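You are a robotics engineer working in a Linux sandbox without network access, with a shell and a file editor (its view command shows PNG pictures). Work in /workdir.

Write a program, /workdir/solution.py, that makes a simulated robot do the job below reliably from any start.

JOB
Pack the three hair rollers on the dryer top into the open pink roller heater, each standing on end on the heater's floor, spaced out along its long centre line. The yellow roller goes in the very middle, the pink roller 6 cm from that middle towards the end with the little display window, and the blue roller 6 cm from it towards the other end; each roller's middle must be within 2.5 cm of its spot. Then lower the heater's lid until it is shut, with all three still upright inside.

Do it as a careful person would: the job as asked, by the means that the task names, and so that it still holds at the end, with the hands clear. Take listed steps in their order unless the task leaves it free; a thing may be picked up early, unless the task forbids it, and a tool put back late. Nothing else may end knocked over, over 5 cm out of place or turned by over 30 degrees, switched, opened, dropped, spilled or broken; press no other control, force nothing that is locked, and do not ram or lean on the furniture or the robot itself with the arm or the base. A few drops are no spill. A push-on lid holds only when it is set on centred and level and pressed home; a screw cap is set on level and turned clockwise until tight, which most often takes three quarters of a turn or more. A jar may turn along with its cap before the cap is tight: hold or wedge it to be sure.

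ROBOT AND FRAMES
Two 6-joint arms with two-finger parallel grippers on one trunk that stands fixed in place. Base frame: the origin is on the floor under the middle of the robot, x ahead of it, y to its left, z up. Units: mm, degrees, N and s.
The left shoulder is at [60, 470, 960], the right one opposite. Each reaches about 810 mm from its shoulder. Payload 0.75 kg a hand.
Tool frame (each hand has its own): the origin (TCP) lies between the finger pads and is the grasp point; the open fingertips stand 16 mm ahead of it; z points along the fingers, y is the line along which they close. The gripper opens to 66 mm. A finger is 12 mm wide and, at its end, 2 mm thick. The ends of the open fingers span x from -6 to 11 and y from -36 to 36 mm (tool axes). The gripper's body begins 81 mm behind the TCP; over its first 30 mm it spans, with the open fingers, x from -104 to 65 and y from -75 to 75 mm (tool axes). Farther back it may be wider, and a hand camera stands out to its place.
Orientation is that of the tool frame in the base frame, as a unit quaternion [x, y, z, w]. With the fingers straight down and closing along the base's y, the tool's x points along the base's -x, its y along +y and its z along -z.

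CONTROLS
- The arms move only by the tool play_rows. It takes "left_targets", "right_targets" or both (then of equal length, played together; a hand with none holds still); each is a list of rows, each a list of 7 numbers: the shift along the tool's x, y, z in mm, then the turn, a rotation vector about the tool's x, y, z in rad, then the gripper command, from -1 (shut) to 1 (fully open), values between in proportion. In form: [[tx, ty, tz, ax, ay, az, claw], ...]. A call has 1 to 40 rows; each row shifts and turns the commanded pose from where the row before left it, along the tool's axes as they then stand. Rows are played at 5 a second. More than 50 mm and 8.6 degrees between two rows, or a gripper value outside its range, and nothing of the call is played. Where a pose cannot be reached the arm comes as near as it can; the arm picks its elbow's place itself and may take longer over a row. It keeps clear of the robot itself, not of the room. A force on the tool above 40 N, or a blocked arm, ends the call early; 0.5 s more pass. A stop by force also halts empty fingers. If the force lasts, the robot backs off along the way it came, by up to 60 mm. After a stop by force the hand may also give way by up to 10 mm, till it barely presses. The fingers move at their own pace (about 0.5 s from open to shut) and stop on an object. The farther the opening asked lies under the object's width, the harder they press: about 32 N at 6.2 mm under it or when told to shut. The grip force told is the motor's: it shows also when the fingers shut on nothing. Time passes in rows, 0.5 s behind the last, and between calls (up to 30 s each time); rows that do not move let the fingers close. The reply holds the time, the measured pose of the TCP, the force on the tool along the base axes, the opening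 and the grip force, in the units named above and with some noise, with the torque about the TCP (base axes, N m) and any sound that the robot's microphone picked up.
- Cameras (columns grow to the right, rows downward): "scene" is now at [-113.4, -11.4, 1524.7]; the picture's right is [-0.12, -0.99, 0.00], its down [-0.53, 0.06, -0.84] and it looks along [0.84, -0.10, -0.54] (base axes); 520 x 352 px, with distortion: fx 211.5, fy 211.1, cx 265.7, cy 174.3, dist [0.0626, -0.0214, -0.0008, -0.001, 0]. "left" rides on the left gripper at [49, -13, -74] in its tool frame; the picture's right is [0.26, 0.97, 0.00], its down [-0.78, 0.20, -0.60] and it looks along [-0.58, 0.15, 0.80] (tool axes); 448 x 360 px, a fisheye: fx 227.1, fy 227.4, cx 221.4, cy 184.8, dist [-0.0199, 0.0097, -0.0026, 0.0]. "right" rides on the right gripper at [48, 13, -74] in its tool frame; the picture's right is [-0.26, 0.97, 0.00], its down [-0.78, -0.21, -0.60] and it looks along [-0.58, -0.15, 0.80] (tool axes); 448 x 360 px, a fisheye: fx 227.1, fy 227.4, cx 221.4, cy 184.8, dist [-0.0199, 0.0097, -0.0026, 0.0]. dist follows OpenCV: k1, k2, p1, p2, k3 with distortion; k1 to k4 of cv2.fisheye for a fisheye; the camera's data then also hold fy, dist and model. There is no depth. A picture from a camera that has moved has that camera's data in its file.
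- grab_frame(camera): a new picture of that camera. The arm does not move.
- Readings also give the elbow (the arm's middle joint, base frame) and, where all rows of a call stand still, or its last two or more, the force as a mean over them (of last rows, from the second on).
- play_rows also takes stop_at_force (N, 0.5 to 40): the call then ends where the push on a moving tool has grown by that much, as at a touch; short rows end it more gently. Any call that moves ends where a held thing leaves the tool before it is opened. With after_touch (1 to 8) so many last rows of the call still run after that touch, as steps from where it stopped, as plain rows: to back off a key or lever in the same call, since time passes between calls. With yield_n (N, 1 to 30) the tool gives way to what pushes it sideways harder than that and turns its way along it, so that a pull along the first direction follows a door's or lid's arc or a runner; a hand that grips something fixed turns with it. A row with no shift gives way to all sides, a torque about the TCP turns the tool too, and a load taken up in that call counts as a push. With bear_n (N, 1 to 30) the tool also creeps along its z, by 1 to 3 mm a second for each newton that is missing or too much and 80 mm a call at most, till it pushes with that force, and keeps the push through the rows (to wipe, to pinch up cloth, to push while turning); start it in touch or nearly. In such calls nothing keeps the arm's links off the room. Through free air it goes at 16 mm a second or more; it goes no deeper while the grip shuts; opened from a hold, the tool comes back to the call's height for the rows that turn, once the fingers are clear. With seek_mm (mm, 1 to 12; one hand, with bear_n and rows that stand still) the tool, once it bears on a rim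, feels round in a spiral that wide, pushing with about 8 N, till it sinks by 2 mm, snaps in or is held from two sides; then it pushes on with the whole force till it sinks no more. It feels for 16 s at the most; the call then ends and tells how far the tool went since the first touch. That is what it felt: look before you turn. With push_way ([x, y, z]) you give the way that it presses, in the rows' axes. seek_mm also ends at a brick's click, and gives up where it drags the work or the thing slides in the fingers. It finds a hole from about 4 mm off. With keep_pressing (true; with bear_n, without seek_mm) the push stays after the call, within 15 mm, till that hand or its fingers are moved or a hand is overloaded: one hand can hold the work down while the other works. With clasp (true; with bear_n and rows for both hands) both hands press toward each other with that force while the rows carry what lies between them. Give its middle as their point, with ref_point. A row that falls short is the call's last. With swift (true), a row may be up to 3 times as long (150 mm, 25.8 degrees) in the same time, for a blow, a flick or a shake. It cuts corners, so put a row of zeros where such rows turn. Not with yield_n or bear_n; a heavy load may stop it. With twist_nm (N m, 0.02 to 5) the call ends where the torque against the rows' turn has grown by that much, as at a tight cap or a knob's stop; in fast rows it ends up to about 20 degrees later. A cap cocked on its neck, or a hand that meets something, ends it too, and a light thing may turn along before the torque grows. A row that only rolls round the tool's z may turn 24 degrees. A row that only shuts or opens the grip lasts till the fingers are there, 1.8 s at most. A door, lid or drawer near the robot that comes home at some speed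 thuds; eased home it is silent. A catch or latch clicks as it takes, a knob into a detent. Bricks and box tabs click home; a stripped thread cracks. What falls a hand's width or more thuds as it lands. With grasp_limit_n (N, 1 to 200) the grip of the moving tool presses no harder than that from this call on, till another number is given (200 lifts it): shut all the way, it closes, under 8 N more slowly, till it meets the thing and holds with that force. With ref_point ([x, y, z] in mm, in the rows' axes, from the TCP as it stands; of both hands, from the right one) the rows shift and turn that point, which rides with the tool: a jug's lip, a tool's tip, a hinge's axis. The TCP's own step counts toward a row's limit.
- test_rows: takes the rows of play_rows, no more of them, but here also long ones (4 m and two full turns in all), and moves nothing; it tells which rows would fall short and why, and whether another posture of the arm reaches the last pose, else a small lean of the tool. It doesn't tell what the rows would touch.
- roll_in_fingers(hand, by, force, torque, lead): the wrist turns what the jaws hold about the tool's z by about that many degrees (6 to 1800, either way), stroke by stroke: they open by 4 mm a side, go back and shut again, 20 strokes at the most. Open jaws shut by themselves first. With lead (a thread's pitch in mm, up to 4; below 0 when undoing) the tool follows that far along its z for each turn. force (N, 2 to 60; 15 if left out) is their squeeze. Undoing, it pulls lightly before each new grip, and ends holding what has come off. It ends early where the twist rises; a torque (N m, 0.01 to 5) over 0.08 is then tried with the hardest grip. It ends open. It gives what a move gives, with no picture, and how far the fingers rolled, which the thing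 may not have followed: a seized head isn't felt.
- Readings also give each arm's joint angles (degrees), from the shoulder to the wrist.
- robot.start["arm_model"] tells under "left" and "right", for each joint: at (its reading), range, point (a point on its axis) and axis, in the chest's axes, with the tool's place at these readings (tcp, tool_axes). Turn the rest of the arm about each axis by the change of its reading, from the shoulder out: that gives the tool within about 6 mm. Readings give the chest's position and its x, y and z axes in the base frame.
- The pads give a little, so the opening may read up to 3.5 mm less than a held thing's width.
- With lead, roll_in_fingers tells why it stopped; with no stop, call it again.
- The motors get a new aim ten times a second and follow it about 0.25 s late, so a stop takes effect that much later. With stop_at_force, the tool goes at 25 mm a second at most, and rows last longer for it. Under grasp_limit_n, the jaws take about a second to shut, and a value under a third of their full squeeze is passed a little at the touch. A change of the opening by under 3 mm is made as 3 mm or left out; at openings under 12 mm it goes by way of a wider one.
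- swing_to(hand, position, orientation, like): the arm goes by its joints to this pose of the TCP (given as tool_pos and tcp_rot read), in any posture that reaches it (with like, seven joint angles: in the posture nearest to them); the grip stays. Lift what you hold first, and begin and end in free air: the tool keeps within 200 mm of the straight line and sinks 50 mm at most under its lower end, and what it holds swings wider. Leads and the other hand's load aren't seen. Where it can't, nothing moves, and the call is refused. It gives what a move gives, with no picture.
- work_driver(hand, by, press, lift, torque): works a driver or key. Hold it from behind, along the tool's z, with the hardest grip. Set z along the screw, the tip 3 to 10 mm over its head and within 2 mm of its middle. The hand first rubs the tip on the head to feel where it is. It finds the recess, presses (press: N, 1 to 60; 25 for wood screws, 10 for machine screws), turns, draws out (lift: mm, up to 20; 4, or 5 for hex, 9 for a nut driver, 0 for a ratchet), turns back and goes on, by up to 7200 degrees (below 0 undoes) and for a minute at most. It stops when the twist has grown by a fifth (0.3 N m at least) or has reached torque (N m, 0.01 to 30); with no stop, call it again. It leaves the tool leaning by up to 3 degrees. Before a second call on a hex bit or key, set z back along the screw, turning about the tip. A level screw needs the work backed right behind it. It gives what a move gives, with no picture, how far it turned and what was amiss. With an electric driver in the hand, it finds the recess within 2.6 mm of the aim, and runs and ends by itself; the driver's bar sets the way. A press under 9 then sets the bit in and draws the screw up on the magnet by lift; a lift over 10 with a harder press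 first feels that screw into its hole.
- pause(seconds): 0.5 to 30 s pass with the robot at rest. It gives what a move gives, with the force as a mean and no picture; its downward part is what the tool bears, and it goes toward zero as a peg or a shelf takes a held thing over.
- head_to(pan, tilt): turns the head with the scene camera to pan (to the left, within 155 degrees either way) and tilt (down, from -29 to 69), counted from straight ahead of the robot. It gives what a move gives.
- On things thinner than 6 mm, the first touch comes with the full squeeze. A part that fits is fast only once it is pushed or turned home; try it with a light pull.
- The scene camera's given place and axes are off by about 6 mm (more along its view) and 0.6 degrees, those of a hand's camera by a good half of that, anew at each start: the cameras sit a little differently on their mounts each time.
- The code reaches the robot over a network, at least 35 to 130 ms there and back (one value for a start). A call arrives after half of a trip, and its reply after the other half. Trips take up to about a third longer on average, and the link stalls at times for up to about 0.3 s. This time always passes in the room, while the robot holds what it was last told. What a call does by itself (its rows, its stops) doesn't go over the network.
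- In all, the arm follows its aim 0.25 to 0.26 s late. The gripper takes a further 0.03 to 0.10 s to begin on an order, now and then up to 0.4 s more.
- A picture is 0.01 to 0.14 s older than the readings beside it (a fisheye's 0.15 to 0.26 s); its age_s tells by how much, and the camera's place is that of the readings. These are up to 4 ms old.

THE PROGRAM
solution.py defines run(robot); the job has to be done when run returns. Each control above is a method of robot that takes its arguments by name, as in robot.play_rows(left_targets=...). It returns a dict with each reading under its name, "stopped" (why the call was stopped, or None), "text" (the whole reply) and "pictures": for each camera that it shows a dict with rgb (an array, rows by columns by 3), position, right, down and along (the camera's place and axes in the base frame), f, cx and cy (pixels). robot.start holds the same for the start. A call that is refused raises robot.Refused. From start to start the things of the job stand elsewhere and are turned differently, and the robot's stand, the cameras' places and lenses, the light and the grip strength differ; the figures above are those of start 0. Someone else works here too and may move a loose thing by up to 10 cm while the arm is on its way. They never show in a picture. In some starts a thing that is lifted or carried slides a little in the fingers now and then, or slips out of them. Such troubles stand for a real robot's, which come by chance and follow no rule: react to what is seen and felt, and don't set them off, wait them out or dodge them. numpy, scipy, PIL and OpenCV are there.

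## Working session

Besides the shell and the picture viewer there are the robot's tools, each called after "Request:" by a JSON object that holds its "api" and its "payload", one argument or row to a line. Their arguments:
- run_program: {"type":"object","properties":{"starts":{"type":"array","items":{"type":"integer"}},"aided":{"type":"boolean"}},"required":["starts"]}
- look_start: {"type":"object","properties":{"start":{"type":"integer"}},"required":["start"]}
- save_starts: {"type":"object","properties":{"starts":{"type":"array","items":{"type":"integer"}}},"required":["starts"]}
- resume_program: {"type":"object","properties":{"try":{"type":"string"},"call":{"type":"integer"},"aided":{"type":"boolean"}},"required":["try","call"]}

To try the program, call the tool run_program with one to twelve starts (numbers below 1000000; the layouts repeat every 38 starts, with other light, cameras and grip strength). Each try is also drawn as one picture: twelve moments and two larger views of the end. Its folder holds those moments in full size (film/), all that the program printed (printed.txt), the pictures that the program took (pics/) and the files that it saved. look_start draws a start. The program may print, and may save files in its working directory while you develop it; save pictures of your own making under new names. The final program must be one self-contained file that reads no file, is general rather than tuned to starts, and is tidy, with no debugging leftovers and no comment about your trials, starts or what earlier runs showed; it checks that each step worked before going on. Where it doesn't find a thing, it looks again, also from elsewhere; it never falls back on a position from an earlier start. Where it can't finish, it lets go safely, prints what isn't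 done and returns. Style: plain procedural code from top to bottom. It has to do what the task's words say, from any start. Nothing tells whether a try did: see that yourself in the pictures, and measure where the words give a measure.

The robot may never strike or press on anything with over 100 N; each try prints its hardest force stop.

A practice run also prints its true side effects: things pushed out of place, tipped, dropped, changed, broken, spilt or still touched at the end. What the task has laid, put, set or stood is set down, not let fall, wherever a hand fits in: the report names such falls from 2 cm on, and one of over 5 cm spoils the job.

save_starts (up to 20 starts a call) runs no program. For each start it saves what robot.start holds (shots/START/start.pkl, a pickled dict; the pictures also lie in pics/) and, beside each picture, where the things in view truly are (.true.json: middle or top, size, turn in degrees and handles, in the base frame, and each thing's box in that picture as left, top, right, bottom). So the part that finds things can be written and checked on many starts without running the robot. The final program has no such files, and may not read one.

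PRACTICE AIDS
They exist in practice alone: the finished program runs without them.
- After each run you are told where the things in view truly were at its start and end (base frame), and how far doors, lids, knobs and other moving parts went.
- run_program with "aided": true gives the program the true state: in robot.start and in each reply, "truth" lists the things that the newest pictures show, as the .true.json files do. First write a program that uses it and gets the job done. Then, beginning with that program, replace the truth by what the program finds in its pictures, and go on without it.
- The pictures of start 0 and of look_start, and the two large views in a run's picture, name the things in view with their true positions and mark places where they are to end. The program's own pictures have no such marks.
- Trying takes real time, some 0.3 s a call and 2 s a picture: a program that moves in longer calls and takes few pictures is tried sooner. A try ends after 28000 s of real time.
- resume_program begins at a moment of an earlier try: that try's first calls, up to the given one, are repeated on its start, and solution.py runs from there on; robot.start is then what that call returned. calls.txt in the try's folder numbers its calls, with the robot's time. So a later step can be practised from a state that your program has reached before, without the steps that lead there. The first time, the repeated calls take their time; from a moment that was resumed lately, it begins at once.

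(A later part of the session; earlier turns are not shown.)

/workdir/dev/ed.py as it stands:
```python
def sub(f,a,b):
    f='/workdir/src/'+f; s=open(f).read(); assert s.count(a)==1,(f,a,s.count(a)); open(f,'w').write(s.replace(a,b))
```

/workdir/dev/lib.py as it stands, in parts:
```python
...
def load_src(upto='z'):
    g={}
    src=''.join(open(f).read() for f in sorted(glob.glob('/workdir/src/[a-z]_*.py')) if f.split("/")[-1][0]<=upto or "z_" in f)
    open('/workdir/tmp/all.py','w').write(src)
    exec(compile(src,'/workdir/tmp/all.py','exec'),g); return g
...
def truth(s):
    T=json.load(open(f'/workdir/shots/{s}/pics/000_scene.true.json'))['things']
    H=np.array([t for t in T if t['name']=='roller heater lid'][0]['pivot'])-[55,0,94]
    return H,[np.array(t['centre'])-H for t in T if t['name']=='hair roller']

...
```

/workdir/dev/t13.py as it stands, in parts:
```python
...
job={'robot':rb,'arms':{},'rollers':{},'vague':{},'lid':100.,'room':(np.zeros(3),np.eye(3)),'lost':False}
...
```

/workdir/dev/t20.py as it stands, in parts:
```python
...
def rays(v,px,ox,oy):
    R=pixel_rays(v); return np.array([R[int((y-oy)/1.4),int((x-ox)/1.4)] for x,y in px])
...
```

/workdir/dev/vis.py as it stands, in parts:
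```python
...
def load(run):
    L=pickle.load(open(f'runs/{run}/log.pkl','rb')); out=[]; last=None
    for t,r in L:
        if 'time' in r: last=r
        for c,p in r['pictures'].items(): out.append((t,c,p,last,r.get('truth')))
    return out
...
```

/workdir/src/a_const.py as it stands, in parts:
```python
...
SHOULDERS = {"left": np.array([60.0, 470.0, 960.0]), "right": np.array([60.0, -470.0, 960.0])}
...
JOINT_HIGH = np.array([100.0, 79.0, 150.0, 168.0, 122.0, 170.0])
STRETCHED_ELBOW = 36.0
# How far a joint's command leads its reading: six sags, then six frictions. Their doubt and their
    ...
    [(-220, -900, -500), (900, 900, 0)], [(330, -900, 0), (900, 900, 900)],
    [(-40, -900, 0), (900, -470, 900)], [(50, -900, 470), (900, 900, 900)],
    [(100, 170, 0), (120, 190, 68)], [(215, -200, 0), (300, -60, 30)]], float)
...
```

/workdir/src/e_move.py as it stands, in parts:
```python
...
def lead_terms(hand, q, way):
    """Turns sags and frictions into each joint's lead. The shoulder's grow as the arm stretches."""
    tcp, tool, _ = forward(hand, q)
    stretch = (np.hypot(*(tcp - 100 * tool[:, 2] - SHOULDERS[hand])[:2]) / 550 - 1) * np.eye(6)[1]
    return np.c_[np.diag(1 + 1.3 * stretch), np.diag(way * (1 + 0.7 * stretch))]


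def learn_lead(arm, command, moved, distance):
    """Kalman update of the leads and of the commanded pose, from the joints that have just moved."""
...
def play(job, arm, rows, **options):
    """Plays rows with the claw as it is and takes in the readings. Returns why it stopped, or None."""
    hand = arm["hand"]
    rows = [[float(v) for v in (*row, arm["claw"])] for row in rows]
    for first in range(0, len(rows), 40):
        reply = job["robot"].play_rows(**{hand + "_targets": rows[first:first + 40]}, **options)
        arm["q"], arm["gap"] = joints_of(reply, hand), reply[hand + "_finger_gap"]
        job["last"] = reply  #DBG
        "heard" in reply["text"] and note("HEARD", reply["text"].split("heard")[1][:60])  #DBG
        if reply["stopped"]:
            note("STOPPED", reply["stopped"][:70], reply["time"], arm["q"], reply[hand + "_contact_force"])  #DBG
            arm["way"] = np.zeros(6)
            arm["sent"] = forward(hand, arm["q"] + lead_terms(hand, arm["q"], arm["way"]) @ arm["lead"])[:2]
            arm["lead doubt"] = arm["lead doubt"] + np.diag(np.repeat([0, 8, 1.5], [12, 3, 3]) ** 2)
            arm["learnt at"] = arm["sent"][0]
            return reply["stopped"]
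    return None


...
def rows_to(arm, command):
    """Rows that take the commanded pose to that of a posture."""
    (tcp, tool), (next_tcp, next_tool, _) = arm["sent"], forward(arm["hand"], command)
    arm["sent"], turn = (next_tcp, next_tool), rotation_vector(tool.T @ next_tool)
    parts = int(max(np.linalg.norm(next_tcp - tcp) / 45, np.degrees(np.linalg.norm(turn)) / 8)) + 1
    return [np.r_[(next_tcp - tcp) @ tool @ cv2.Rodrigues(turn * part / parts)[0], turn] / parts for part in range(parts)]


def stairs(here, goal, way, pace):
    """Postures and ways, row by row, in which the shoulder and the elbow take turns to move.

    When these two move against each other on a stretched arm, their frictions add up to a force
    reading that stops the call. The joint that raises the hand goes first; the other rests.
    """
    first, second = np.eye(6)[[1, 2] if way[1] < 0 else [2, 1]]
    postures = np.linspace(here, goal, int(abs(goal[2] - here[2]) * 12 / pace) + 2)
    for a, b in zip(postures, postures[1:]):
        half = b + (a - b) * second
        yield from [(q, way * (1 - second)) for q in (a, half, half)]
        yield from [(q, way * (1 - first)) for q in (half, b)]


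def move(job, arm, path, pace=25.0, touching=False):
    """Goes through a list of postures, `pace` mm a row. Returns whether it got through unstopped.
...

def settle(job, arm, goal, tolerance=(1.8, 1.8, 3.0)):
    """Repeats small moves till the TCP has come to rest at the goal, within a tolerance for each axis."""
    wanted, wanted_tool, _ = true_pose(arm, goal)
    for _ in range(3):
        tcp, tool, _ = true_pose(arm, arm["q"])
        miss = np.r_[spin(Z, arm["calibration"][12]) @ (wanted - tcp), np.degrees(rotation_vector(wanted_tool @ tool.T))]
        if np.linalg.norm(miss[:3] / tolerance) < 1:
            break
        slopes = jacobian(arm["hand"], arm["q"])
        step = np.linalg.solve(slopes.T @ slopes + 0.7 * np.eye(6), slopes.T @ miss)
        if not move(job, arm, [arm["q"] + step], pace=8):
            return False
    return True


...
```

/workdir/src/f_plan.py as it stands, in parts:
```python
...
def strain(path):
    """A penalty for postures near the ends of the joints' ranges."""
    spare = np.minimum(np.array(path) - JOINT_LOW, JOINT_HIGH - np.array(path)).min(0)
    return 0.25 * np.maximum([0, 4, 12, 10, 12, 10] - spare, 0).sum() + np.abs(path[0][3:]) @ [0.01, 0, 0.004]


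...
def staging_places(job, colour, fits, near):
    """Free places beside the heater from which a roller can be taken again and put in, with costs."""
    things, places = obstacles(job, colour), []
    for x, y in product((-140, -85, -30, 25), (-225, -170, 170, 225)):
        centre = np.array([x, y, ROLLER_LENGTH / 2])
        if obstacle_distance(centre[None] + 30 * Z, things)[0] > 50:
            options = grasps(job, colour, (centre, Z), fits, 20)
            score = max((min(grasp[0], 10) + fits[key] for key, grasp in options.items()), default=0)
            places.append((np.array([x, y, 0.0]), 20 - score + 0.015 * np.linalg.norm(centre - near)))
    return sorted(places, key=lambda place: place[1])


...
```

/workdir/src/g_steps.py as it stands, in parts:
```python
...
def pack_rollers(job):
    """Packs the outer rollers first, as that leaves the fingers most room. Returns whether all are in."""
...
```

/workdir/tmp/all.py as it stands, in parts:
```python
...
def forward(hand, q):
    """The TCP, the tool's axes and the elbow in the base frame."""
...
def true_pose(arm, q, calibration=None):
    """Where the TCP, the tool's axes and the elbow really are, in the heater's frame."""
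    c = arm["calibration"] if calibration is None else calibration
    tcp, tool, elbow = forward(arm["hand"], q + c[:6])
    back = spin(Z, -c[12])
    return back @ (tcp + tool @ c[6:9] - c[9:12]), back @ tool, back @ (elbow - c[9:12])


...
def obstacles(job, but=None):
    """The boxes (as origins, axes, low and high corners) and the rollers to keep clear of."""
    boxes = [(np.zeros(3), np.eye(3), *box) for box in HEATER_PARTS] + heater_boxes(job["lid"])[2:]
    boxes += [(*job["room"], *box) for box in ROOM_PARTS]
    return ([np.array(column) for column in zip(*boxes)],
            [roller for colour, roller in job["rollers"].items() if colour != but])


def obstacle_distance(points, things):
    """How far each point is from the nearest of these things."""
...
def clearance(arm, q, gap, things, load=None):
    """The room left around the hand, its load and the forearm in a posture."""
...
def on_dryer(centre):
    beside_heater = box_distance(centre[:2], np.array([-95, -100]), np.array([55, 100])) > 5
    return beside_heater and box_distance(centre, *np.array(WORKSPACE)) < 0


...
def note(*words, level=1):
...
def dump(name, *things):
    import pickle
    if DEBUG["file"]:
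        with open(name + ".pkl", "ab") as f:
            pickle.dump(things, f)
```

```bash
cd /workdir && cat src/g_steps.py src/y_run.py src/z_debug.py; cat dev/build.py dev/lib.py dev/ed.py dev/brief.sh; ls dev
```

```text
# ---------------------------------------------------------------- the steps of the job

def is_packed(job, colour):
    centre, axis = job["rollers"].get(colour, (None, None))
    return axis is Z and in_tub(centre) and np.linalg.norm(centre[:2] - SPOTS[colour]) < 21


def forget(job, colour):
    """Drops a roller's place, keeping it only as a hint of where to look first."""
    if colour in job["rollers"]:
        job["hints"][colour] = job["rollers"].pop(colour)[0]


def is_parked(arm):
    return np.abs(arm["q"] - arm["home"]).max() < 4


def park(job, but=None):
    """Takes the arms back to where they began, so that the dryer top is free for the other one."""
    return all([is_parked(arm) or travel(job, arm, arm["home"], 40) for arm in job["arms"].values() if arm is not but])


def find_heater(job):
    """Looks for the heater with the head camera, if need be with the arms away and the head turned."""
    if survey(job) or (park(job) and survey(job)):
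        return True
    for pan, tilt in ((0, 35), (-25, 35), (25, 35)):
        job["robot"].head_to(pan=pan, tilt=tilt)
        if survey(job):
            return True
    return False


def look_at(job, arm, point, heading, distance=250, **options):
    """Looks at a point with a hand camera, if the arm can get there with room to spare."""
    tool = aim(heading, 28)
    tcp = point - distance * aim(heading, 40)[:, 2] - tool @ arm["camera"]["at"]
    goal = joints_for(arm, tcp, tool, 15)
    if goal is None or clearance(arm, goal, arm["gap"], obstacles(job)) < 25:
        return []
    return look(job, arm, **options) if park(job, arm) and travel(job, arm, goal, 40) else []


def look_at_heater(job, arm, times, **options):
    """Looks at the heater from this arm's side and from the front. Returns whether it was seen."""
    side, sightings = np.sign(SHOULDERS[arm["hand"]][1]), 0
    for heading, distance in ((45, 300), (15, 230), (35, 260), (60, 260), (15, 320)):
        if sightings < times and not job["lost"]:
            sightings += "heater" in look_at(job, arm, np.array([-30, side * 20, 50]), -side * heading, distance, **options)
    return sightings > 0


def calibrate(job, arm):
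    """Before an arm's first work, finds how it stands to the heater."""
    if not arm["calibrated"]:
        arm["calibrated"] = look_at_heater(job, arm, 2)
    return arm["calibrated"]


def search(job, colour):
    """Looks for a roller with the head, then with the hands all round the heater and into it."""
    hint = job["hints"].get(colour, np.array([140, -60, 30]))
    if not in_tub(hint):
        survey(job)
    views = [(arm, np.array([x, np.sign(SHOULDERS[hand][1]) * y, 40]), -np.sign(SHOULDERS[hand][1]) * heading)
             for hand, arm in job["arms"].items()
             for x, y, heading in ((10, 30, 15), (10, -30, 15), (10, 0, 60), (130, 70, 75), (110, 130, 45), (0, 200, 15),
                                   (-130, 0, 30), (-120, 170, 10), (200, 180, 40), (50, 320, 0))]
    while views and colour not in job["rollers"] and not job["lost"]:
        costs = [np.linalg.norm(point - hint) + 80 * is_parked(arm) for arm, point, _ in views]
        arm, point, heading = views.pop(int(np.argmin(costs)))
        if arm["gap"] < PICK_GAP - 3:
            set_gap(job, arm, 66)
        if calibrate(job, arm) and colour not in job["rollers"]:
            look_at(job, arm, point, heading, 220)
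    if colour not in job["rollers"] and park(job):
        survey(job)
    return colour in job["rollers"]


def back_out(job, arm, distance):
    """Draws the hand back along its fingers."""
    tcp, tool, _ = true_pose(arm, arm["q"])
    path = straight(arm, tcp, tcp - distance * tool[:, 2], tool, 15)
    return path is not None and move(job, arm, path, pace=10)


def still_holds(job, arm):
    """Whether the roller is still between the fingers. If it has gone, it is left to come to rest."""
    if arm["holds"] is not None and arm["gap"] < 18:
        print("The", arm["holds"], "roller slipped out of the fingers.")
        job["hints"][arm["holds"]] = true_pose(arm, arm["q"])[0] * [1, 1, 0]
        arm["holds"] = arm["load"] = None
        job["robot"].pause(seconds=3)
    return arm["holds"] is not None


def pick(job, colour, hand, lean, tool, gap):
    """Takes a roller and lifts it, looking at it twice on the way in. Returns whether it is held."""
    arm, planned, (held_at, up) = job["arms"][hand], job["rollers"][colour], load_at(lean)
    note("PICK", colour, hand, lean, tool[:, 2].round(2), gap, planned[0])  #DBG

    def stand_off(back):
        centre, axis = job["rollers"][colour]
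        turned = swing(tool @ up, axis * np.sign(axis @ tool @ up)) @ tool
        return joints_for(arm, centre - turned @ (held_at + back * Z), turned, 3 + back // 10)

    set_gap(job, arm, gap)
    if stand_off(80) is None or not (park(job, arm) and travel(job, arm, stand_off(80))):
        return False
    for stages in ((70, 50, 32), (22, 10, 0)):
        job["vague"][colour] = np.inf
        if colour not in look(job, arm):
            forget(job, colour)
            return False
        path = [stand_off(back) for back in stages]
        if shift_of(planned, job["rollers"][colour]) > (12 if gap == PICK_GAP else 5) or any(q is None for q in path):
            return False
        if not (move(job, arm, path, pace=9) and settle(job, arm, path[-1])):
            back_out(job, arm, 60)
            return False
    tcp, reached, _ = true_pose(arm, arm["q"])
    centre, axis = job["rollers"][colour]
    forget(job, colour)
    set_gap(job, arm, 0, grasp_limit_n=GRIP_FORCE)
    if not 20 < arm["gap"] < 2 * ROLLER_RADIUS + 3:
        set_gap(job, arm, gap)
        back_out(job, arm, 80)
        look(job, arm)
        return False
    arm["holds"] = colour
    arm["load"] = (centre - tcp) @ reached * [1, 0, 1], unit(axis @ reached * [1, 0, 1] * np.sign(axis @ reached @ up))
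    note("  expected load", *arm["load"], "nominal", held_at)  #DBG
    path = [over(arm, tcp, reached, height) for height in np.linspace(0, hover_height(centre), 5)[1:]]
    move(job, arm, [q for q in path if q is not None] or [arm["q"]], pace=12)
    if still_holds(job, arm):
        look(job, arm)
    return arm["holds"] is not None


def set_down(job, arm, place, heading, tilt):
    """Stands the held roller on a place. Returns False if it has to start anew or has lost it."""
    colour, planned, hover = arm["holds"], arm["load"], hover_height(place)

    def postures(*heights):
        pose = standing_pose(arm["load"], place, heading, tilt)
        path = [over(arm, *pose, height) for height in heights]
        return [] if any(q is None for q in path) else path

    if not (postures(hover) and travel(job, arm, postures(hover)[0])):
        return False
    for heights in (np.linspace(hover, 22, 6), (22, 14, 7)):
        if not still_holds(job, arm):
            return False
        look(job, arm)
        if job["lost"] or np.linalg.norm(np.cross(planned[1], arm["load"][1])) > 0.05 or not postures(*heights):
            return False
        if heights[0] == hover and not settle(job, arm, postures(hover)[0], (3, 3, 8)):
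            return False
        if not (move(job, arm, postures(*heights)[1:], pace=9) and settle(job, arm, postures(*heights)[-1], (1.8, 1.8, 5))):
            return False
    for _ in range(3):
        if not (still_holds(job, arm) and postures(0, -2)):
            return False
        move(job, arm, postures(-2), pace=3, touching=True)
        if true_pose(arm, arm["q"])[0][2] < true_pose(arm, postures(0)[0])[0][2] + 1.5:
            break
    let_go(job, arm)
    job["hints"][colour] = place
    return colour in look(job, arm)


def let_go(job, arm):
    set_gap(job, arm, RELEASE_GAP)
    arm["holds"] = arm["load"] = None
    back_out(job, arm, 100)


def carry(job, arm, aside=False):
    """Sets down what the hand holds, on its spot if it can. Returns whether the hand is empty."""
    for attempt in range(6):
        if still_holds(job, arm) and (not job["lost"] or find_heater(job)):
            setting = choose_setting(job, arm, aside or attempt > 3)
            if setting is not None:
                set_down(job, arm, *setting)
    return not still_holds(job, arm)


def bring(job, colour):
    """Takes one roller to its spot, or to a place for a regrasp. Returns False if it finds no way."""
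    if colour not in job["rollers"]:
        return search(job, colour) or job["lost"]
    grasp = choose_grasp(job, colour)
    if grasp is None:
        return False
    arm = job["arms"][grasp[0]]
    if not arm["calibrated"]:
        return calibrate(job, arm) or job["lost"]
    return not pick(job, colour, *grasp) or carry(job, arm)


def confirm_packing(job):
    """Looks afresh at each roller in the tub. Returns whether all three stand on their spots."""
    for colour in SPOTS:
        forget(job, colour)
    look_at_heater(job, min(job["arms"].values(), key=is_parked), 1)
    return all((colour in job["rollers"] or search(job, colour)) and is_packed(job, colour) for colour in SPOTS)


def pack_rollers(job):
    """Packs the outer rollers first, as that leaves the fingers most room. Returns whether all are in."""
    stuck = []
    for _ in range(40):
        if job["lost"] and not find_heater(job):
            return False
        waiting = [colour for colour in SPOTS if not is_packed(job, colour)]
        if not waiting and confirm_packing(job):
            return True
        if waiting:
            colour = min(waiting, key=lambda colour: (stuck.count(colour), colour in job["rollers"]))
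            if stuck.count(colour) > 1 or any(arm["holds"] for arm in job["arms"].values()):
                return False
            if not bring(job, colour):
                stuck.append(colour)
                forget(job, colour)
    return False


def look_at_lid(job):
    """Measures the lid's angle from the side. Returns whether that worked."""
    arm = min(job["arms"].values(), key=is_parked)
    set_gap(job, arm, 50)
    goals = [astride_lid(arm, 14, flip, slant, -45) for flip, slant in product((1, -1), (0, 15, 30))]
    goals = [q for q in goals if q is not None and clearance(arm, q, arm["gap"], obstacles(job)) > 15]
    if goals and travel(job, arm, min(goals, key=lambda q: np.abs(q - arm["q"]).sum())):
        if "heater" in look(job, arm, lid_moved=True):
            return True
    return look_at_heater(job, arm, 1, lid_moved=True)


def lower_lid(job):
    """Leads the lid down between the fingers till little more than a fingertip's thickness is left."""
    plan = choose_lowering(job, job["arms"].values())
    if plan is None or not calibrate(job, plan[0]):
        return
    arm = plan[0]
    set_gap(job, arm, 36)
    if not (park(job, arm) and travel(job, arm, plan[1][0])):
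        return
    look(job, arm)
    plan = choose_lowering(job, [arm])
    if plan is None or job["lost"]:
        return
    _, coming, arc, leaving = plan
    if move(job, arm, coming, pace=9) and settle(job, arm, coming[-1]):
        set_gap(job, arm, LID_GAP)
        if move(job, arm, arc[1:], pace=12) and settle(job, arm, arc[-1], (3, 3, 2)) and move(job, arm, leaving, pace=5):
            job["lid"] = 10
            return
    back_out(job, arm, 60)


def press_lid(job):
    """Eases the lid's front home with shut fingertips. Returns whether they got to its shut height."""
    plan = choose_pressing(job)
    if plan is None or not calibrate(job, plan[0]):
        return False
    arm, path = plan
    set_gap(job, arm, 0)
    if not (park(job, arm) and travel(job, arm, path[0]) and move(job, arm, path[1:3], pace=6)):
        return False
    move(job, arm, path[3:], pace=0.8, touching=True)
    short = true_pose(arm, arm["q"])[0][2] - true_pose(arm, path[3])[0][2]
    note("  pressed, short by %.1f" % short)  #DBG
    move(job, arm, path[2::-1], pace=10)
    return short < 4


def shut_lid(job):
    """Lowers the lid, presses it home and looks at it after each. Returns whether it is shut."""
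    for _ in range(6):
        if job["lost"] and not find_heater(job):
            return False
        home = press_lid(job) if job["lid"] < 20 else lower_lid(job)
        if look_at_lid(job) and home and job["lid"] <= 3:
            return True
    return False


def finish(job):
    """Sets down anything that is still held and takes the hands away."""
    for arm in job["arms"].values():
        if not carry(job, arm, aside=True):
            tcp, tool, _ = true_pose(arm, arm["q"])
            points, things = tcp + np.r_[hand_points(30), roller_rims(*arm["load"])] @ tool.T, obstacles(job)
            drop = next(drop for drop in range(0, 900, 2) if obstacle_distance(points - drop * Z, things).min() < 0)
            move(job, arm, straight(arm, tcp, tcp - drop * Z, tool, 15) or [arm["q"]], pace=8, touching=True)
            let_go(job, arm)
    park(job)


def run(robot):
    job = {"robot": robot, "arms": {}, "rollers": {}, "vague": {}, "hints": {}, "lid": LID_OPEN,
           "room": (np.zeros(3), np.eye(3)), "lost": True}
    packed = shut = False
    try:
        if find_heater(job):
            job["arms"] = {hand: new_arm(robot.start, hand, job["heater"]) for hand in SHOULDERS}
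            packed = pack_rollers(job)
            shut = packed and shut_lid(job)
    except robot.Refused as refusal:
        print("The robot refused a call:", refusal)
    try:
        finish(job)
    except robot.Refused as refusal:
        print("The hands could not be taken away:", refusal)
    if job["lost"]:
        print("The heater could not be found.")
    for colour in SPOTS:
        if not (packed or is_packed(job, colour)):
            print("Not done: the", colour, "roller was not seen standing on its spot.")
    print("Done: the rollers are packed and the lid is shut." if shut else "Not done: the lid is not shut.")


DEBUG = {"level": 1, "n": 0, "file": "log.txt"}
np.set_printoptions(precision=1, suppress=True, linewidth=220)


def note(*words, level=1):
    if level <= DEBUG["level"]:
        if DEBUG["file"]:
            with open(DEBUG["file"], "a") as f:
                print(*words, file=f)
        else:
            print(*words)


def draw(job, arm, image, camera, view, usable):
    im = cv2.resize((255 * np.clip(image / 255, 0, 1) ** 0.8).astype(np.uint8), None, fx=2, fy=2, interpolation=cv2.INTER_CUBIC)
    def dots(v, pts, col):
        if len(pts):
            for u in project(v, pts):
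                if np.abs(u).max() < 2000:
                    cv2.circle(im, tuple(((u + .5) * 2).astype(int).tolist()), 1, col, -1)
    dots(view, outline_pixels(view, heater_outline(view, job["lid"]), usable.astype(np.float32))[0], (0, 160, 0))
    dots(camera, finger_outline(camera, arm["gap"])[0], (0, 255, 255))
    for c, r in job["rollers"].items():
        dots(view, roller_rims(*r, 24), (255, 0, 0))
    if arm["load"] is not None:
        dots(camera, roller_rims(*arm["load"], 24), (0, 0, 255))
    DEBUG["n"] += 1
    note("  (dbg %d)" % DEBUG["n"])
    cv2.imwrite(DEBUG.get("dir", "") + "dbg_%02d.jpg" % DEBUG["n"], im[..., ::-1])


def dump(name, *things):
    import pickle
    if DEBUG["file"]:
        with open(name + ".pkl", "ab") as f:
            pickle.dump(things, f)
import glob,sys
final='final' in sys.argv
fs=sorted(glob.glob('/workdir/src/[a-z]_*.py'))
src=''.join(open(f).read() for f in fs if not(final and 'z_' in f))
if final: src=''.join(l for l in src.splitlines(True) if '#DBG' not in l)
open('/workdir/solution.py','w').write(src); compile(src,'solution.py','exec'); print(len(src.splitlines()),'lines')
import glob, pickle, json, numpy as np
def load_src(upto='z'):
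    g={}
    src=''.join(open(f).read() for f in sorted(glob.glob('/workdir/src/[a-z]_*.py')) if f.split("/")[-1][0]<=upto or "z_" in f)
    open('/workdir/tmp/all.py','w').write(src)
    exec(compile(src,'/workdir/tmp/all.py','exec'),g); return g
np.set_printoptions(precision=1,suppress=True,linewidth=200)
def truth(s):
    T=json.load(open(f'/workdir/shots/{s}/pics/000_scene.true.json'))['things']
    H=np.array([t for t in T if t['name']=='roller heater lid'][0]['pivot'])-[55,0,94]
    return H,[np.array(t['centre'])-H for t in T if t['name']=='hair roller']

def stream(path):
    out=[]
    with open(path,'rb') as f:
        while True:
            try: out.append(pickle.load(f))
            except EOFError: return out
def sub(f,a,b):
    f='/workdir/src/'+f; s=open(f).read(); assert s.count(a)==1,(f,a,s.count(a)); open(f,'w').write(s.replace(a,b))
#!/bin/bash
# compact story of a run
awk '/^  move/{if(match($0,/err \[[^]]*\]/)) e=substr($0,RSTART+4,RLENGTH-4); t=$5; next}
/^  look/{l=($3=="JOLT")?"J"$4:$3; next}
/^  saw/{s=s substr($2,1,1); if($0~/LYING/)s=s"!L"; next}
/^  load/{ld=" ld"$(NF-2); next}
/LOAD CH/{ld=ld"*"; next}
/\(dbg/{gsub(/\)/,"",$2); printf "{%s %s %s%s}",$2,l,s,ld; s="";ld=""; next}
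/^  (travel|mount|expected|lid scan)/{next}
/^(left|right|chest|head|stops|stopped)/{next}
/^  gap/{if($2==0||$2==39){printf "<g%s e%s>",$4,e}; next}
/^plan/{p=$0; sub(/.*grasps/,"",p); next}
/^PICK/{printf "\nt%.0f %s",t,$0; s=""; next}
{printf " |%s ",substr($0,1,60); s=""}' runs/$1/log.txt | sed 's/  */ /g; s/\[ /[/g; s/array//g; s/ }/}/g' | uniq -c -f1 | sed 's/^ *1 //' | cut -c1-900 | head -${2:-22}; echo
ba.py
base.py
brief.sh
build.py
ed.py
err.py
fing.py
fit.py
fric.py
geo.py
lib.py
loads.sh
masks.py
mont.py
p1.py
p20.py
probe.py
show.py
t1.py
t10.py
t11.py
t12.py
t13.py
t14.py
t15.py
t16.py
t2.py
t20.py
t3.py
t4.py
t5.py
t6.py
t7.py
t8.py
t9.py
vis.py
```

```bash
cd /workdir && ls shots | tr '\n' ' '; cat shots/9/pics/000_right.json; echo; python3 - <<'E'
import json
T=json.load(open('/workdir/shots/9/pics/000_scene.true.json'))
for t in T['things']: print({k:v for k,v in t.items() if k not in('box',)})
E
python3 - <<'E'
import cv2,numpy as np
a=[cv2.resize(cv2.imread(f'/workdir/shots/{s}/pics/000_right.png'),None,fx=1.6,fy=1.6,interpolation=cv2.INTER_CUBIC) for s in (9,0)]
cv2.imwrite('/workdir/tmp/m.png',np.hstack(a))
E
```

```text
0 1 10 11 12 13 14 15 16 17 18 19 2 20 21 22 23 24 25 26 27 28 29 3 30 31 32 33 34 35 36 37 4 5 6 7 8 9 {"position": [252.0, -456.8, 1231.6], "right": [0.2609, 0.9653, -0.0018], "down": [0.7802, -0.2097, 0.5894], "along": [0.5686, -0.1553, -0.8078], "f": 227.1, "cx": 221.4, "cy": 184.8, "fy": 227.4, "dist": [-0.0199, 0.0097, -0.0026, 0.0], "model": "fisheye", "age_s": 0.159}
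{'name': 'hair roller', 'centre': [430.0, 190.0, 945.0], 'size': [32.0, 30.0, 60.0], 'yaw': -86.0, 'tilt': 0, 'foot_top_z': [915.0, 975.0]}
{'name': 'hair roller', 'centre': [656.0, -26.0, 945.0], 'size': [32.0, 30.0, 60.0], 'yaw': -119.0, 'tilt': 0, 'foot_top_z': [915.0, 975.0]}
{'name': 'hair roller', 'centre': [531.0, -125.0, 945.0], 'size': [32.0, 30.0, 60.0], 'yaw': 30.0, 'tilt': 0, 'foot_top_z': [915.0, 975.0]}
{'name': 'roller heater lid', 'centre': [556.0, 40.0, 1067.0], 'handles': [[567.0, 40.0, 1127.0]], 'moves': 'turns', 'axis': [0.0, 1.0, 0.0], 'pivot': [545.0, 40.0, 1009.0], 'now': 100.0, 'shut_open': [0.0, 100.0]}
{'name': 'lip balm', 'centre': [600.0, 220.0, 948.0], 'size': [17.0, 17.0, 66.0], 'yaw': -90.0, 'tilt': 0, 'foot_top_z': [915.0, 981.0]}
```

View /workdir/tmp/m.png

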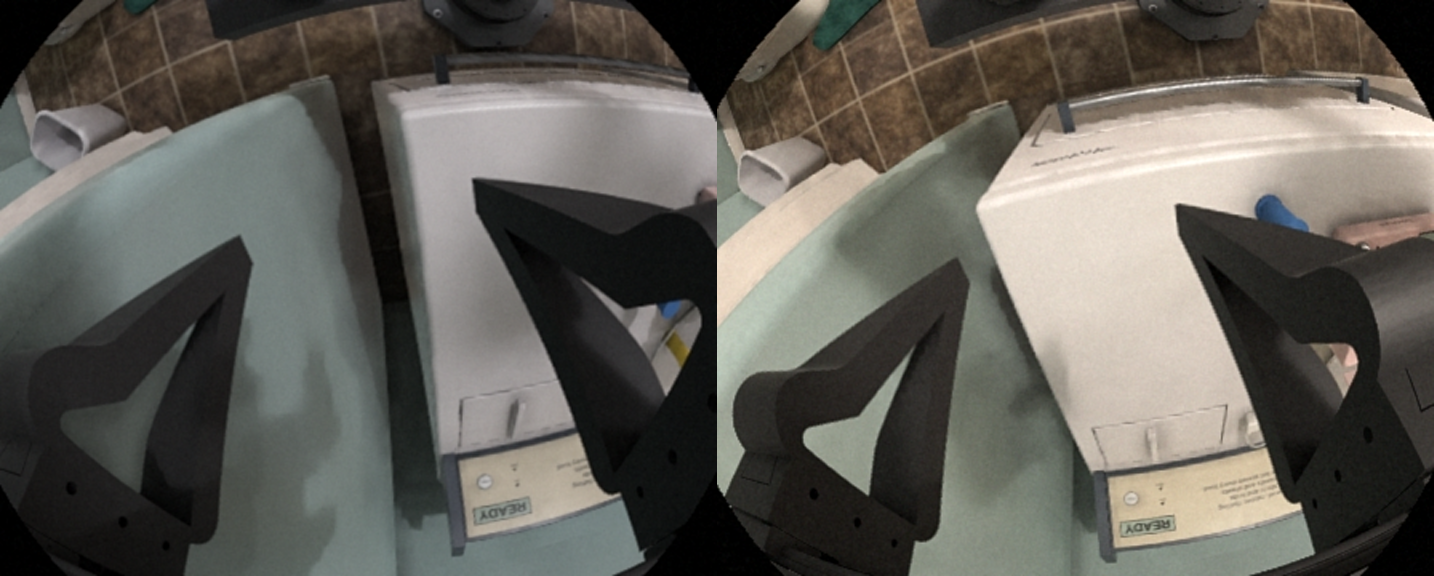

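```bash
cd /workdir && cat > dev/t21.py <<'E'
import sys; sys.path.insert(0,'dev')
from lib import *
g=load_src()
for s,floor,edge in ((9,[(329,78),(355,180),(385,300)],[(329,78),(172,128),(100,165),(0,245)]),(0,[(1008-717,102),(1020-717,135)],[(1008-717,102),(880-717,172),(800-717,230),(720-717,305)])):
    st=pickle.load(open(f'shots/{s}/start.pkl','rb')); H,_=truth(s)
    v=g['view_of'](st['pictures']['right']); rays=g['pixel_rays'](v)
    r=lambda p: rays[int(p[1]/1.6),int(p[0]/1.6)]
    F=[g['at_height'](v['at'],r(p),0)-H for p in floor]
    print(s,H,F)
    y=np.mean([f[1] for f in F])+H[1]
    print([v['at']+r(p)*(y-v['at'][1])/r(p)[1]-H for p in edge])
E
python3 dev/t21.py
```

```text
9 [490.  40. 915.] [array([-232.1, -588.2, -915. ]), array([ 141.1, -604. , -915. ]), array([ 679.4, -616.7, -915. ])]
[array([ -231.1,  -603. , -1114.4]), array([-241.8, -603. ,  123.8]), array([-241.7, -603. ,  193.9]), array([-238.2, -603. ,  254.2])]
0 [ 540. -110.  915.] [array([-241.9, -579.9, -915. ]), array([-115.7, -574.4, -915. ])]
[array([-242.5, -577.1, -900.4]), array([-254.4, -577.1,  -43.5]), array([-256.9, -577.1,  105.1]), array([-257.5, -577.1,  204. ])]
```

```bash
cd /workdir && cat >> dev/t21.py <<'E'
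for s,top,bot in ((9,[(405,110),(420,280),(443,452)],[(372,82)]),(0,[(978-717,208),(1035-717,340),(1092-717,470)],[])):
    st=pickle.load(open(f'shots/{s}/start.pkl','rb')); H,_=truth(s)
    v=g['view_of'](st['pictures']['right']); rays=g['pixel_rays'](v)
    r=lambda p: rays[int(p[1]/1.6),int(p[0]/1.6)]
    print(s,[g['at_height'](v['at'],r(p),915)-H for p in top],[g['at_height'](v['at'],r(p),0)-H for p in bot])
import cv2
a=[cv2.resize(cv2.imread(f'/workdir/shots/{s}/pics/000_scene.png'),None,fx=1.5,fy=1.5,interpolation=cv2.INTER_CUBIC) for s in (9,20)]
cv2.imwrite('/workdir/tmp/m.png',np.hstack(a))
E
python3 dev/t21.py | tail -2
```

```text
9 [array([-193. , -465.2,    0. ]), array([ -17.1, -486. ,    0. ]), array([ 357.7, -496.5,    0. ])] [array([-179.2, -458.6, -915. ])]
0 [array([-187.6, -465.8,    0. ]), array([ -14.8, -466.1,    0. ]), array([ 333.2, -473.8,    0. ])] []
```

View /workdir/tmp/m.png

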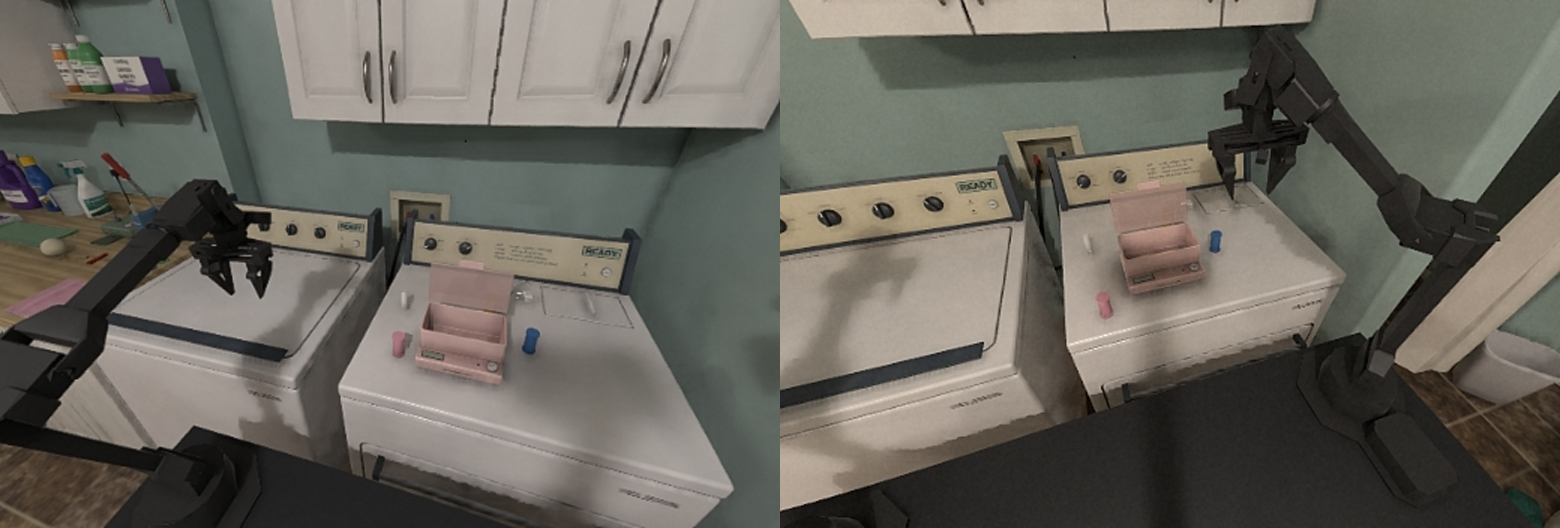

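```bash
cd /workdir && cat > tmp/e1.py <<'E'
import sys; sys.path.insert(0,'dev')
from ed import sub
sub('a_const.py','[(-40, -900, 0), (900, -470, 900)]','[(-260, -900, 0), (900, -585, 900)]')
sub('a_const.py','STRETCHED_ELBOW = 36.0','STRETCHED_ELBOW = 38.0')
s=open('src/e_move.py').read()
a=s.index('def stairs('); b=s.index('def settle(')
new='''def move(job, arm, path, pace=25.0, touching=False, resumes=6):
    """Goes through a list of postures, `pace` mm a row. Returns whether it got to the last one.

    A joint only follows once its command leads it by its friction, so that lead is added in
    whichever way the joint has to go. On a stretched arm friction alone can read as a force that
    stops the call; there the rest of the path is taken up again.
    """
    hand, start, here = arm["hand"], arm["q"], arm["q"]
    rows, passed, turned_at = [], [], start
    for index, goal in enumerate(path):
        way = np.where(np.abs(goal - here) > 0.06, np.sign(goal - here), arm["way"])
        turned_at = np.where(way == arm["way"], turned_at, here)
        length = np.linalg.norm(forward(hand, goal)[0] - forward(hand, here)[0])
        steps = int(max(length, 5 * np.abs(goal - here).max()) / pace) + 1
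        for q in np.linspace(here, goal, steps + 1)[int(index > 0 and np.all(way == arm["way"])):]:
            rows += rows_to(arm, q + lead_terms(hand, q, way) @ arm["lead"])
            passed.append((q, index))
        arm["way"], here = way, goal
    command = here + lead_terms(hand, here, arm["way"]) @ arm["lead"]
    if play(job, arm, rows + [np.zeros(6)] * 2):
        index = min(passed, key=lambda row: np.linalg.norm(row[0] - arm["q"]))[1]
        stretched = arm["q"][2] < STRETCHED_ELBOW and not touching
        return stretched and resumes > 0 and move(job, arm, path[index:], pace, resumes=resumes - 1)
    note("  move", hand, len(rows), "t", job["last"]["time"], "at", true_pose(arm, arm["q"])[0], "err", true_pose(arm, arm["q"])[0] - true_pose(arm, here)[0], "dq", (arm["q"] - here).round(2).tolist(), "gap", arm["gap"], "F", job["last"][hand + "_contact_force"])  #DBG
    dump("moves", hand, arm["sent"], start, turned_at, arm["q"], here, command - here, arm["way"], touching, job["last"][hand + "_tool_pos"], job["last"][hand + "_tcp_rot"], job["last"][hand + "_contact_force"])  #DBG
    moved = arm["way"] * (arm["q"] - turned_at) > 0.12
    if moved.any() and not touching:
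        learn_lead(arm, command, moved, np.abs(here - start).max())
    return True


'''
open('src/e_move.py','w').write(s[:a]+new+s[b:])
sub('e_move.py','''forward(hand, arm["q"] + lead_terms(hand, arm["q"], arm["way"]) @ arm["lead"])[:2]''','''forward(hand, arm["q"] + 0.73 * lead_terms(hand, arm["q"], arm["way"]) @ arm["lead"])[:2]''')
sub('f_plan.py','np.maximum([0, 4, 12, 10, 12, 10] - spare, 0)','np.maximum([0, 4, 16, 10, 12, 10] - spare, 0)')
sub('f_plan.py','''    for x, y in product((-140, -85, -30, 25), (-225, -170, 170, 225)):
''','''    for x, y in product((-145, -85, -30, 25), (-225, -170, -85, 0, 85, 170, 225)):
''')
sub('f_plan.py','if obstacle_distance(centre[None] + 30 * Z, things)[0] > 50:','if on_dryer(centre) and obstacle_distance(centre[None] + 30 * Z, things)[0] > 50:')
sub('g_steps.py','return short < 4','return short < 6')
sub('g_steps.py','''def park(job, but=None):
    """Takes the arms back to where they began, so that the dryer top is free for the other one."""
''','''def leave_wall(job, arm):
    """Turns an arm that stands close to the side wall inward, and makes that its resting place."""
    inward = -np.sign(SHOULDERS[arm["hand"]][1]) * np.eye(6)[0]
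    turns = [turn for turn in (0, 6, 12, 18) if clearance(arm, arm["q"] + turn * inward, 66, obstacles(job)) > 45]
    if turns and turns[0] > 0:
        arm["home"] = arm["q"] + turns[0] * inward
        move(job, arm, [arm["home"]], pace=15)


def park(job, but=None):
    """Takes the arms to their resting places, so that the dryer top is free for the other one."""
''')
sub('y_run.py','''            packed = pack_rollers(job)
''','''            for arm in job["arms"].values():
                leave_wall(job, arm)
            packed = pack_rollers(job)
''')
E
python3 tmp/e1.py; cat dev/t6.py; cat dev/t13.py; python3 - <<'E'
import sys; sys.path.insert(0,'/workdir/dev')
from lib import *
P=np.array([truth(s)[1] for s in range(38)],dtype=object)
A=np.array([p for s in range(38) for p in truth(s)[1]])
print(A.min(0),A.max(0))
E
```

```text
import sys,time; sys.path.insert(0,'dev')
from lib import *; g=load_src('f'); globals().update(g)
DEBUG.update(file=None,dir='tmp/',level=int(sys.argv[1]))
class Fake:
    def grab_frame(s,camera): return d
for s in map(int,sys.argv[2:]):
    d=pickle.load(open(f'shots/{s}/start.pkl','rb')); H,Rs=truth(s)
    job={'robot':Fake(),'arms':{},'rollers':{},'vague':{},'lid':100,'room':(np.zeros(3),np.eye(3))}
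    survey(job)
    job['arms']={h:new_arm(d,h,np.r_[H,0]) for h in SHOULDERS}
    for r in Rs:
        k=[c for c,k in job['rollers'].items() if np.linalg.norm(r-k[0])<35]
        job['rollers'][k[0] if k else 'pink' if r[1]>0 else 'yellow']=(r,Z)
    if 'yellow' not in job['rollers']: job['rollers']['yellow']=(np.array([155,-76,30.]),Z)
    out=[]; t0=time.time()
    for c in [c for c in SPOTS if c in job['rollers']]:
      for k in range(3):
        r=job['rollers'][c][0]; gr=choose_grasp(job,c)
        if gr is None: out.append(f'{c}{r[:2]} NONE'); break
        arm=job['arms'][gr[0]]; arm['holds']=c; arm['load']=load_at(gr[1]); del job['rollers'][c]; arm['q']=joints_for(arm,r-gr[2]@arm['load'][0],gr[2])
        room=clearance(arm,arm['q'],gr[3],obstacles(job)); b1=arm['q'][2]
        st=choose_setting(job,arm); tcp,tool=standing_pose(arm['load'],*st); q=over(arm,tcp,tool,0); room2=clearance(arm,q,RELEASE_GAP,obstacles(job))
        arm['holds']=arm['load']=None; job['rollers'][c]=(st[0]+30*Z,Z)
        out.append(f"{c[0]}:{gr[0][0]}{gr[1]}{'n' if gr[3]<45 else ''} c{room:.0f} b{b1:.0f}>({st[0][0]:.0f},{st[0][1]:.0f}) h{st[1]} t{st[2]} c{room2:.0f} b{q[2]:.0f}")
        if in_tub(st[0]): break
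    lo,pr=choose_lowering(job,job["arms"].values()),choose_pressing(job)
    print(s,' | '.join(out),'lid',lo and (lo[0]['hand'],round(np.array(lo[2])[:,2].min())),pr and pr[0]['hand'],'%.0fs'%(time.time()-t0),flush=True)
# replay recorded looks: loads and rollers
import sys,time; sys.path.insert(0,'dev')
from lib import *; g=load_src('e'); globals().update(g)
DEBUG.update(file=None,dir='tmp/',level=int(sys.argv[1]))
run=sys.argv[2]; only=[int(a) for a in sys.argv[3:]]
class Fake:
    def grab_frame(s,camera): return {'pictures':{camera:s.p}}
rb=Fake(); load=None
job={'robot':rb,'arms':{},'rollers':{},'vague':{},'lid':100.,'room':(np.zeros(3),np.eye(3)),'lost':False}
for n,arm,rollers,camera,lid in stream(f'runs/{run}/looks.pkl'):
    if only and n not in only: continue
    rb.p=camera['lens']; job['arms']={arm['hand']:arm}; job['lid']=lid
    if arm['holds'] is None: load=None
    else:
        job['rollers'].pop(arm['holds'],None)
        if load is not None: arm['load']=load
    DEBUG['n']=n-1; print('--',n,arm['holds'])
    look(job,arm); load=arm['load']
[-155. -208.   30.] [190. 228.  30.]
```

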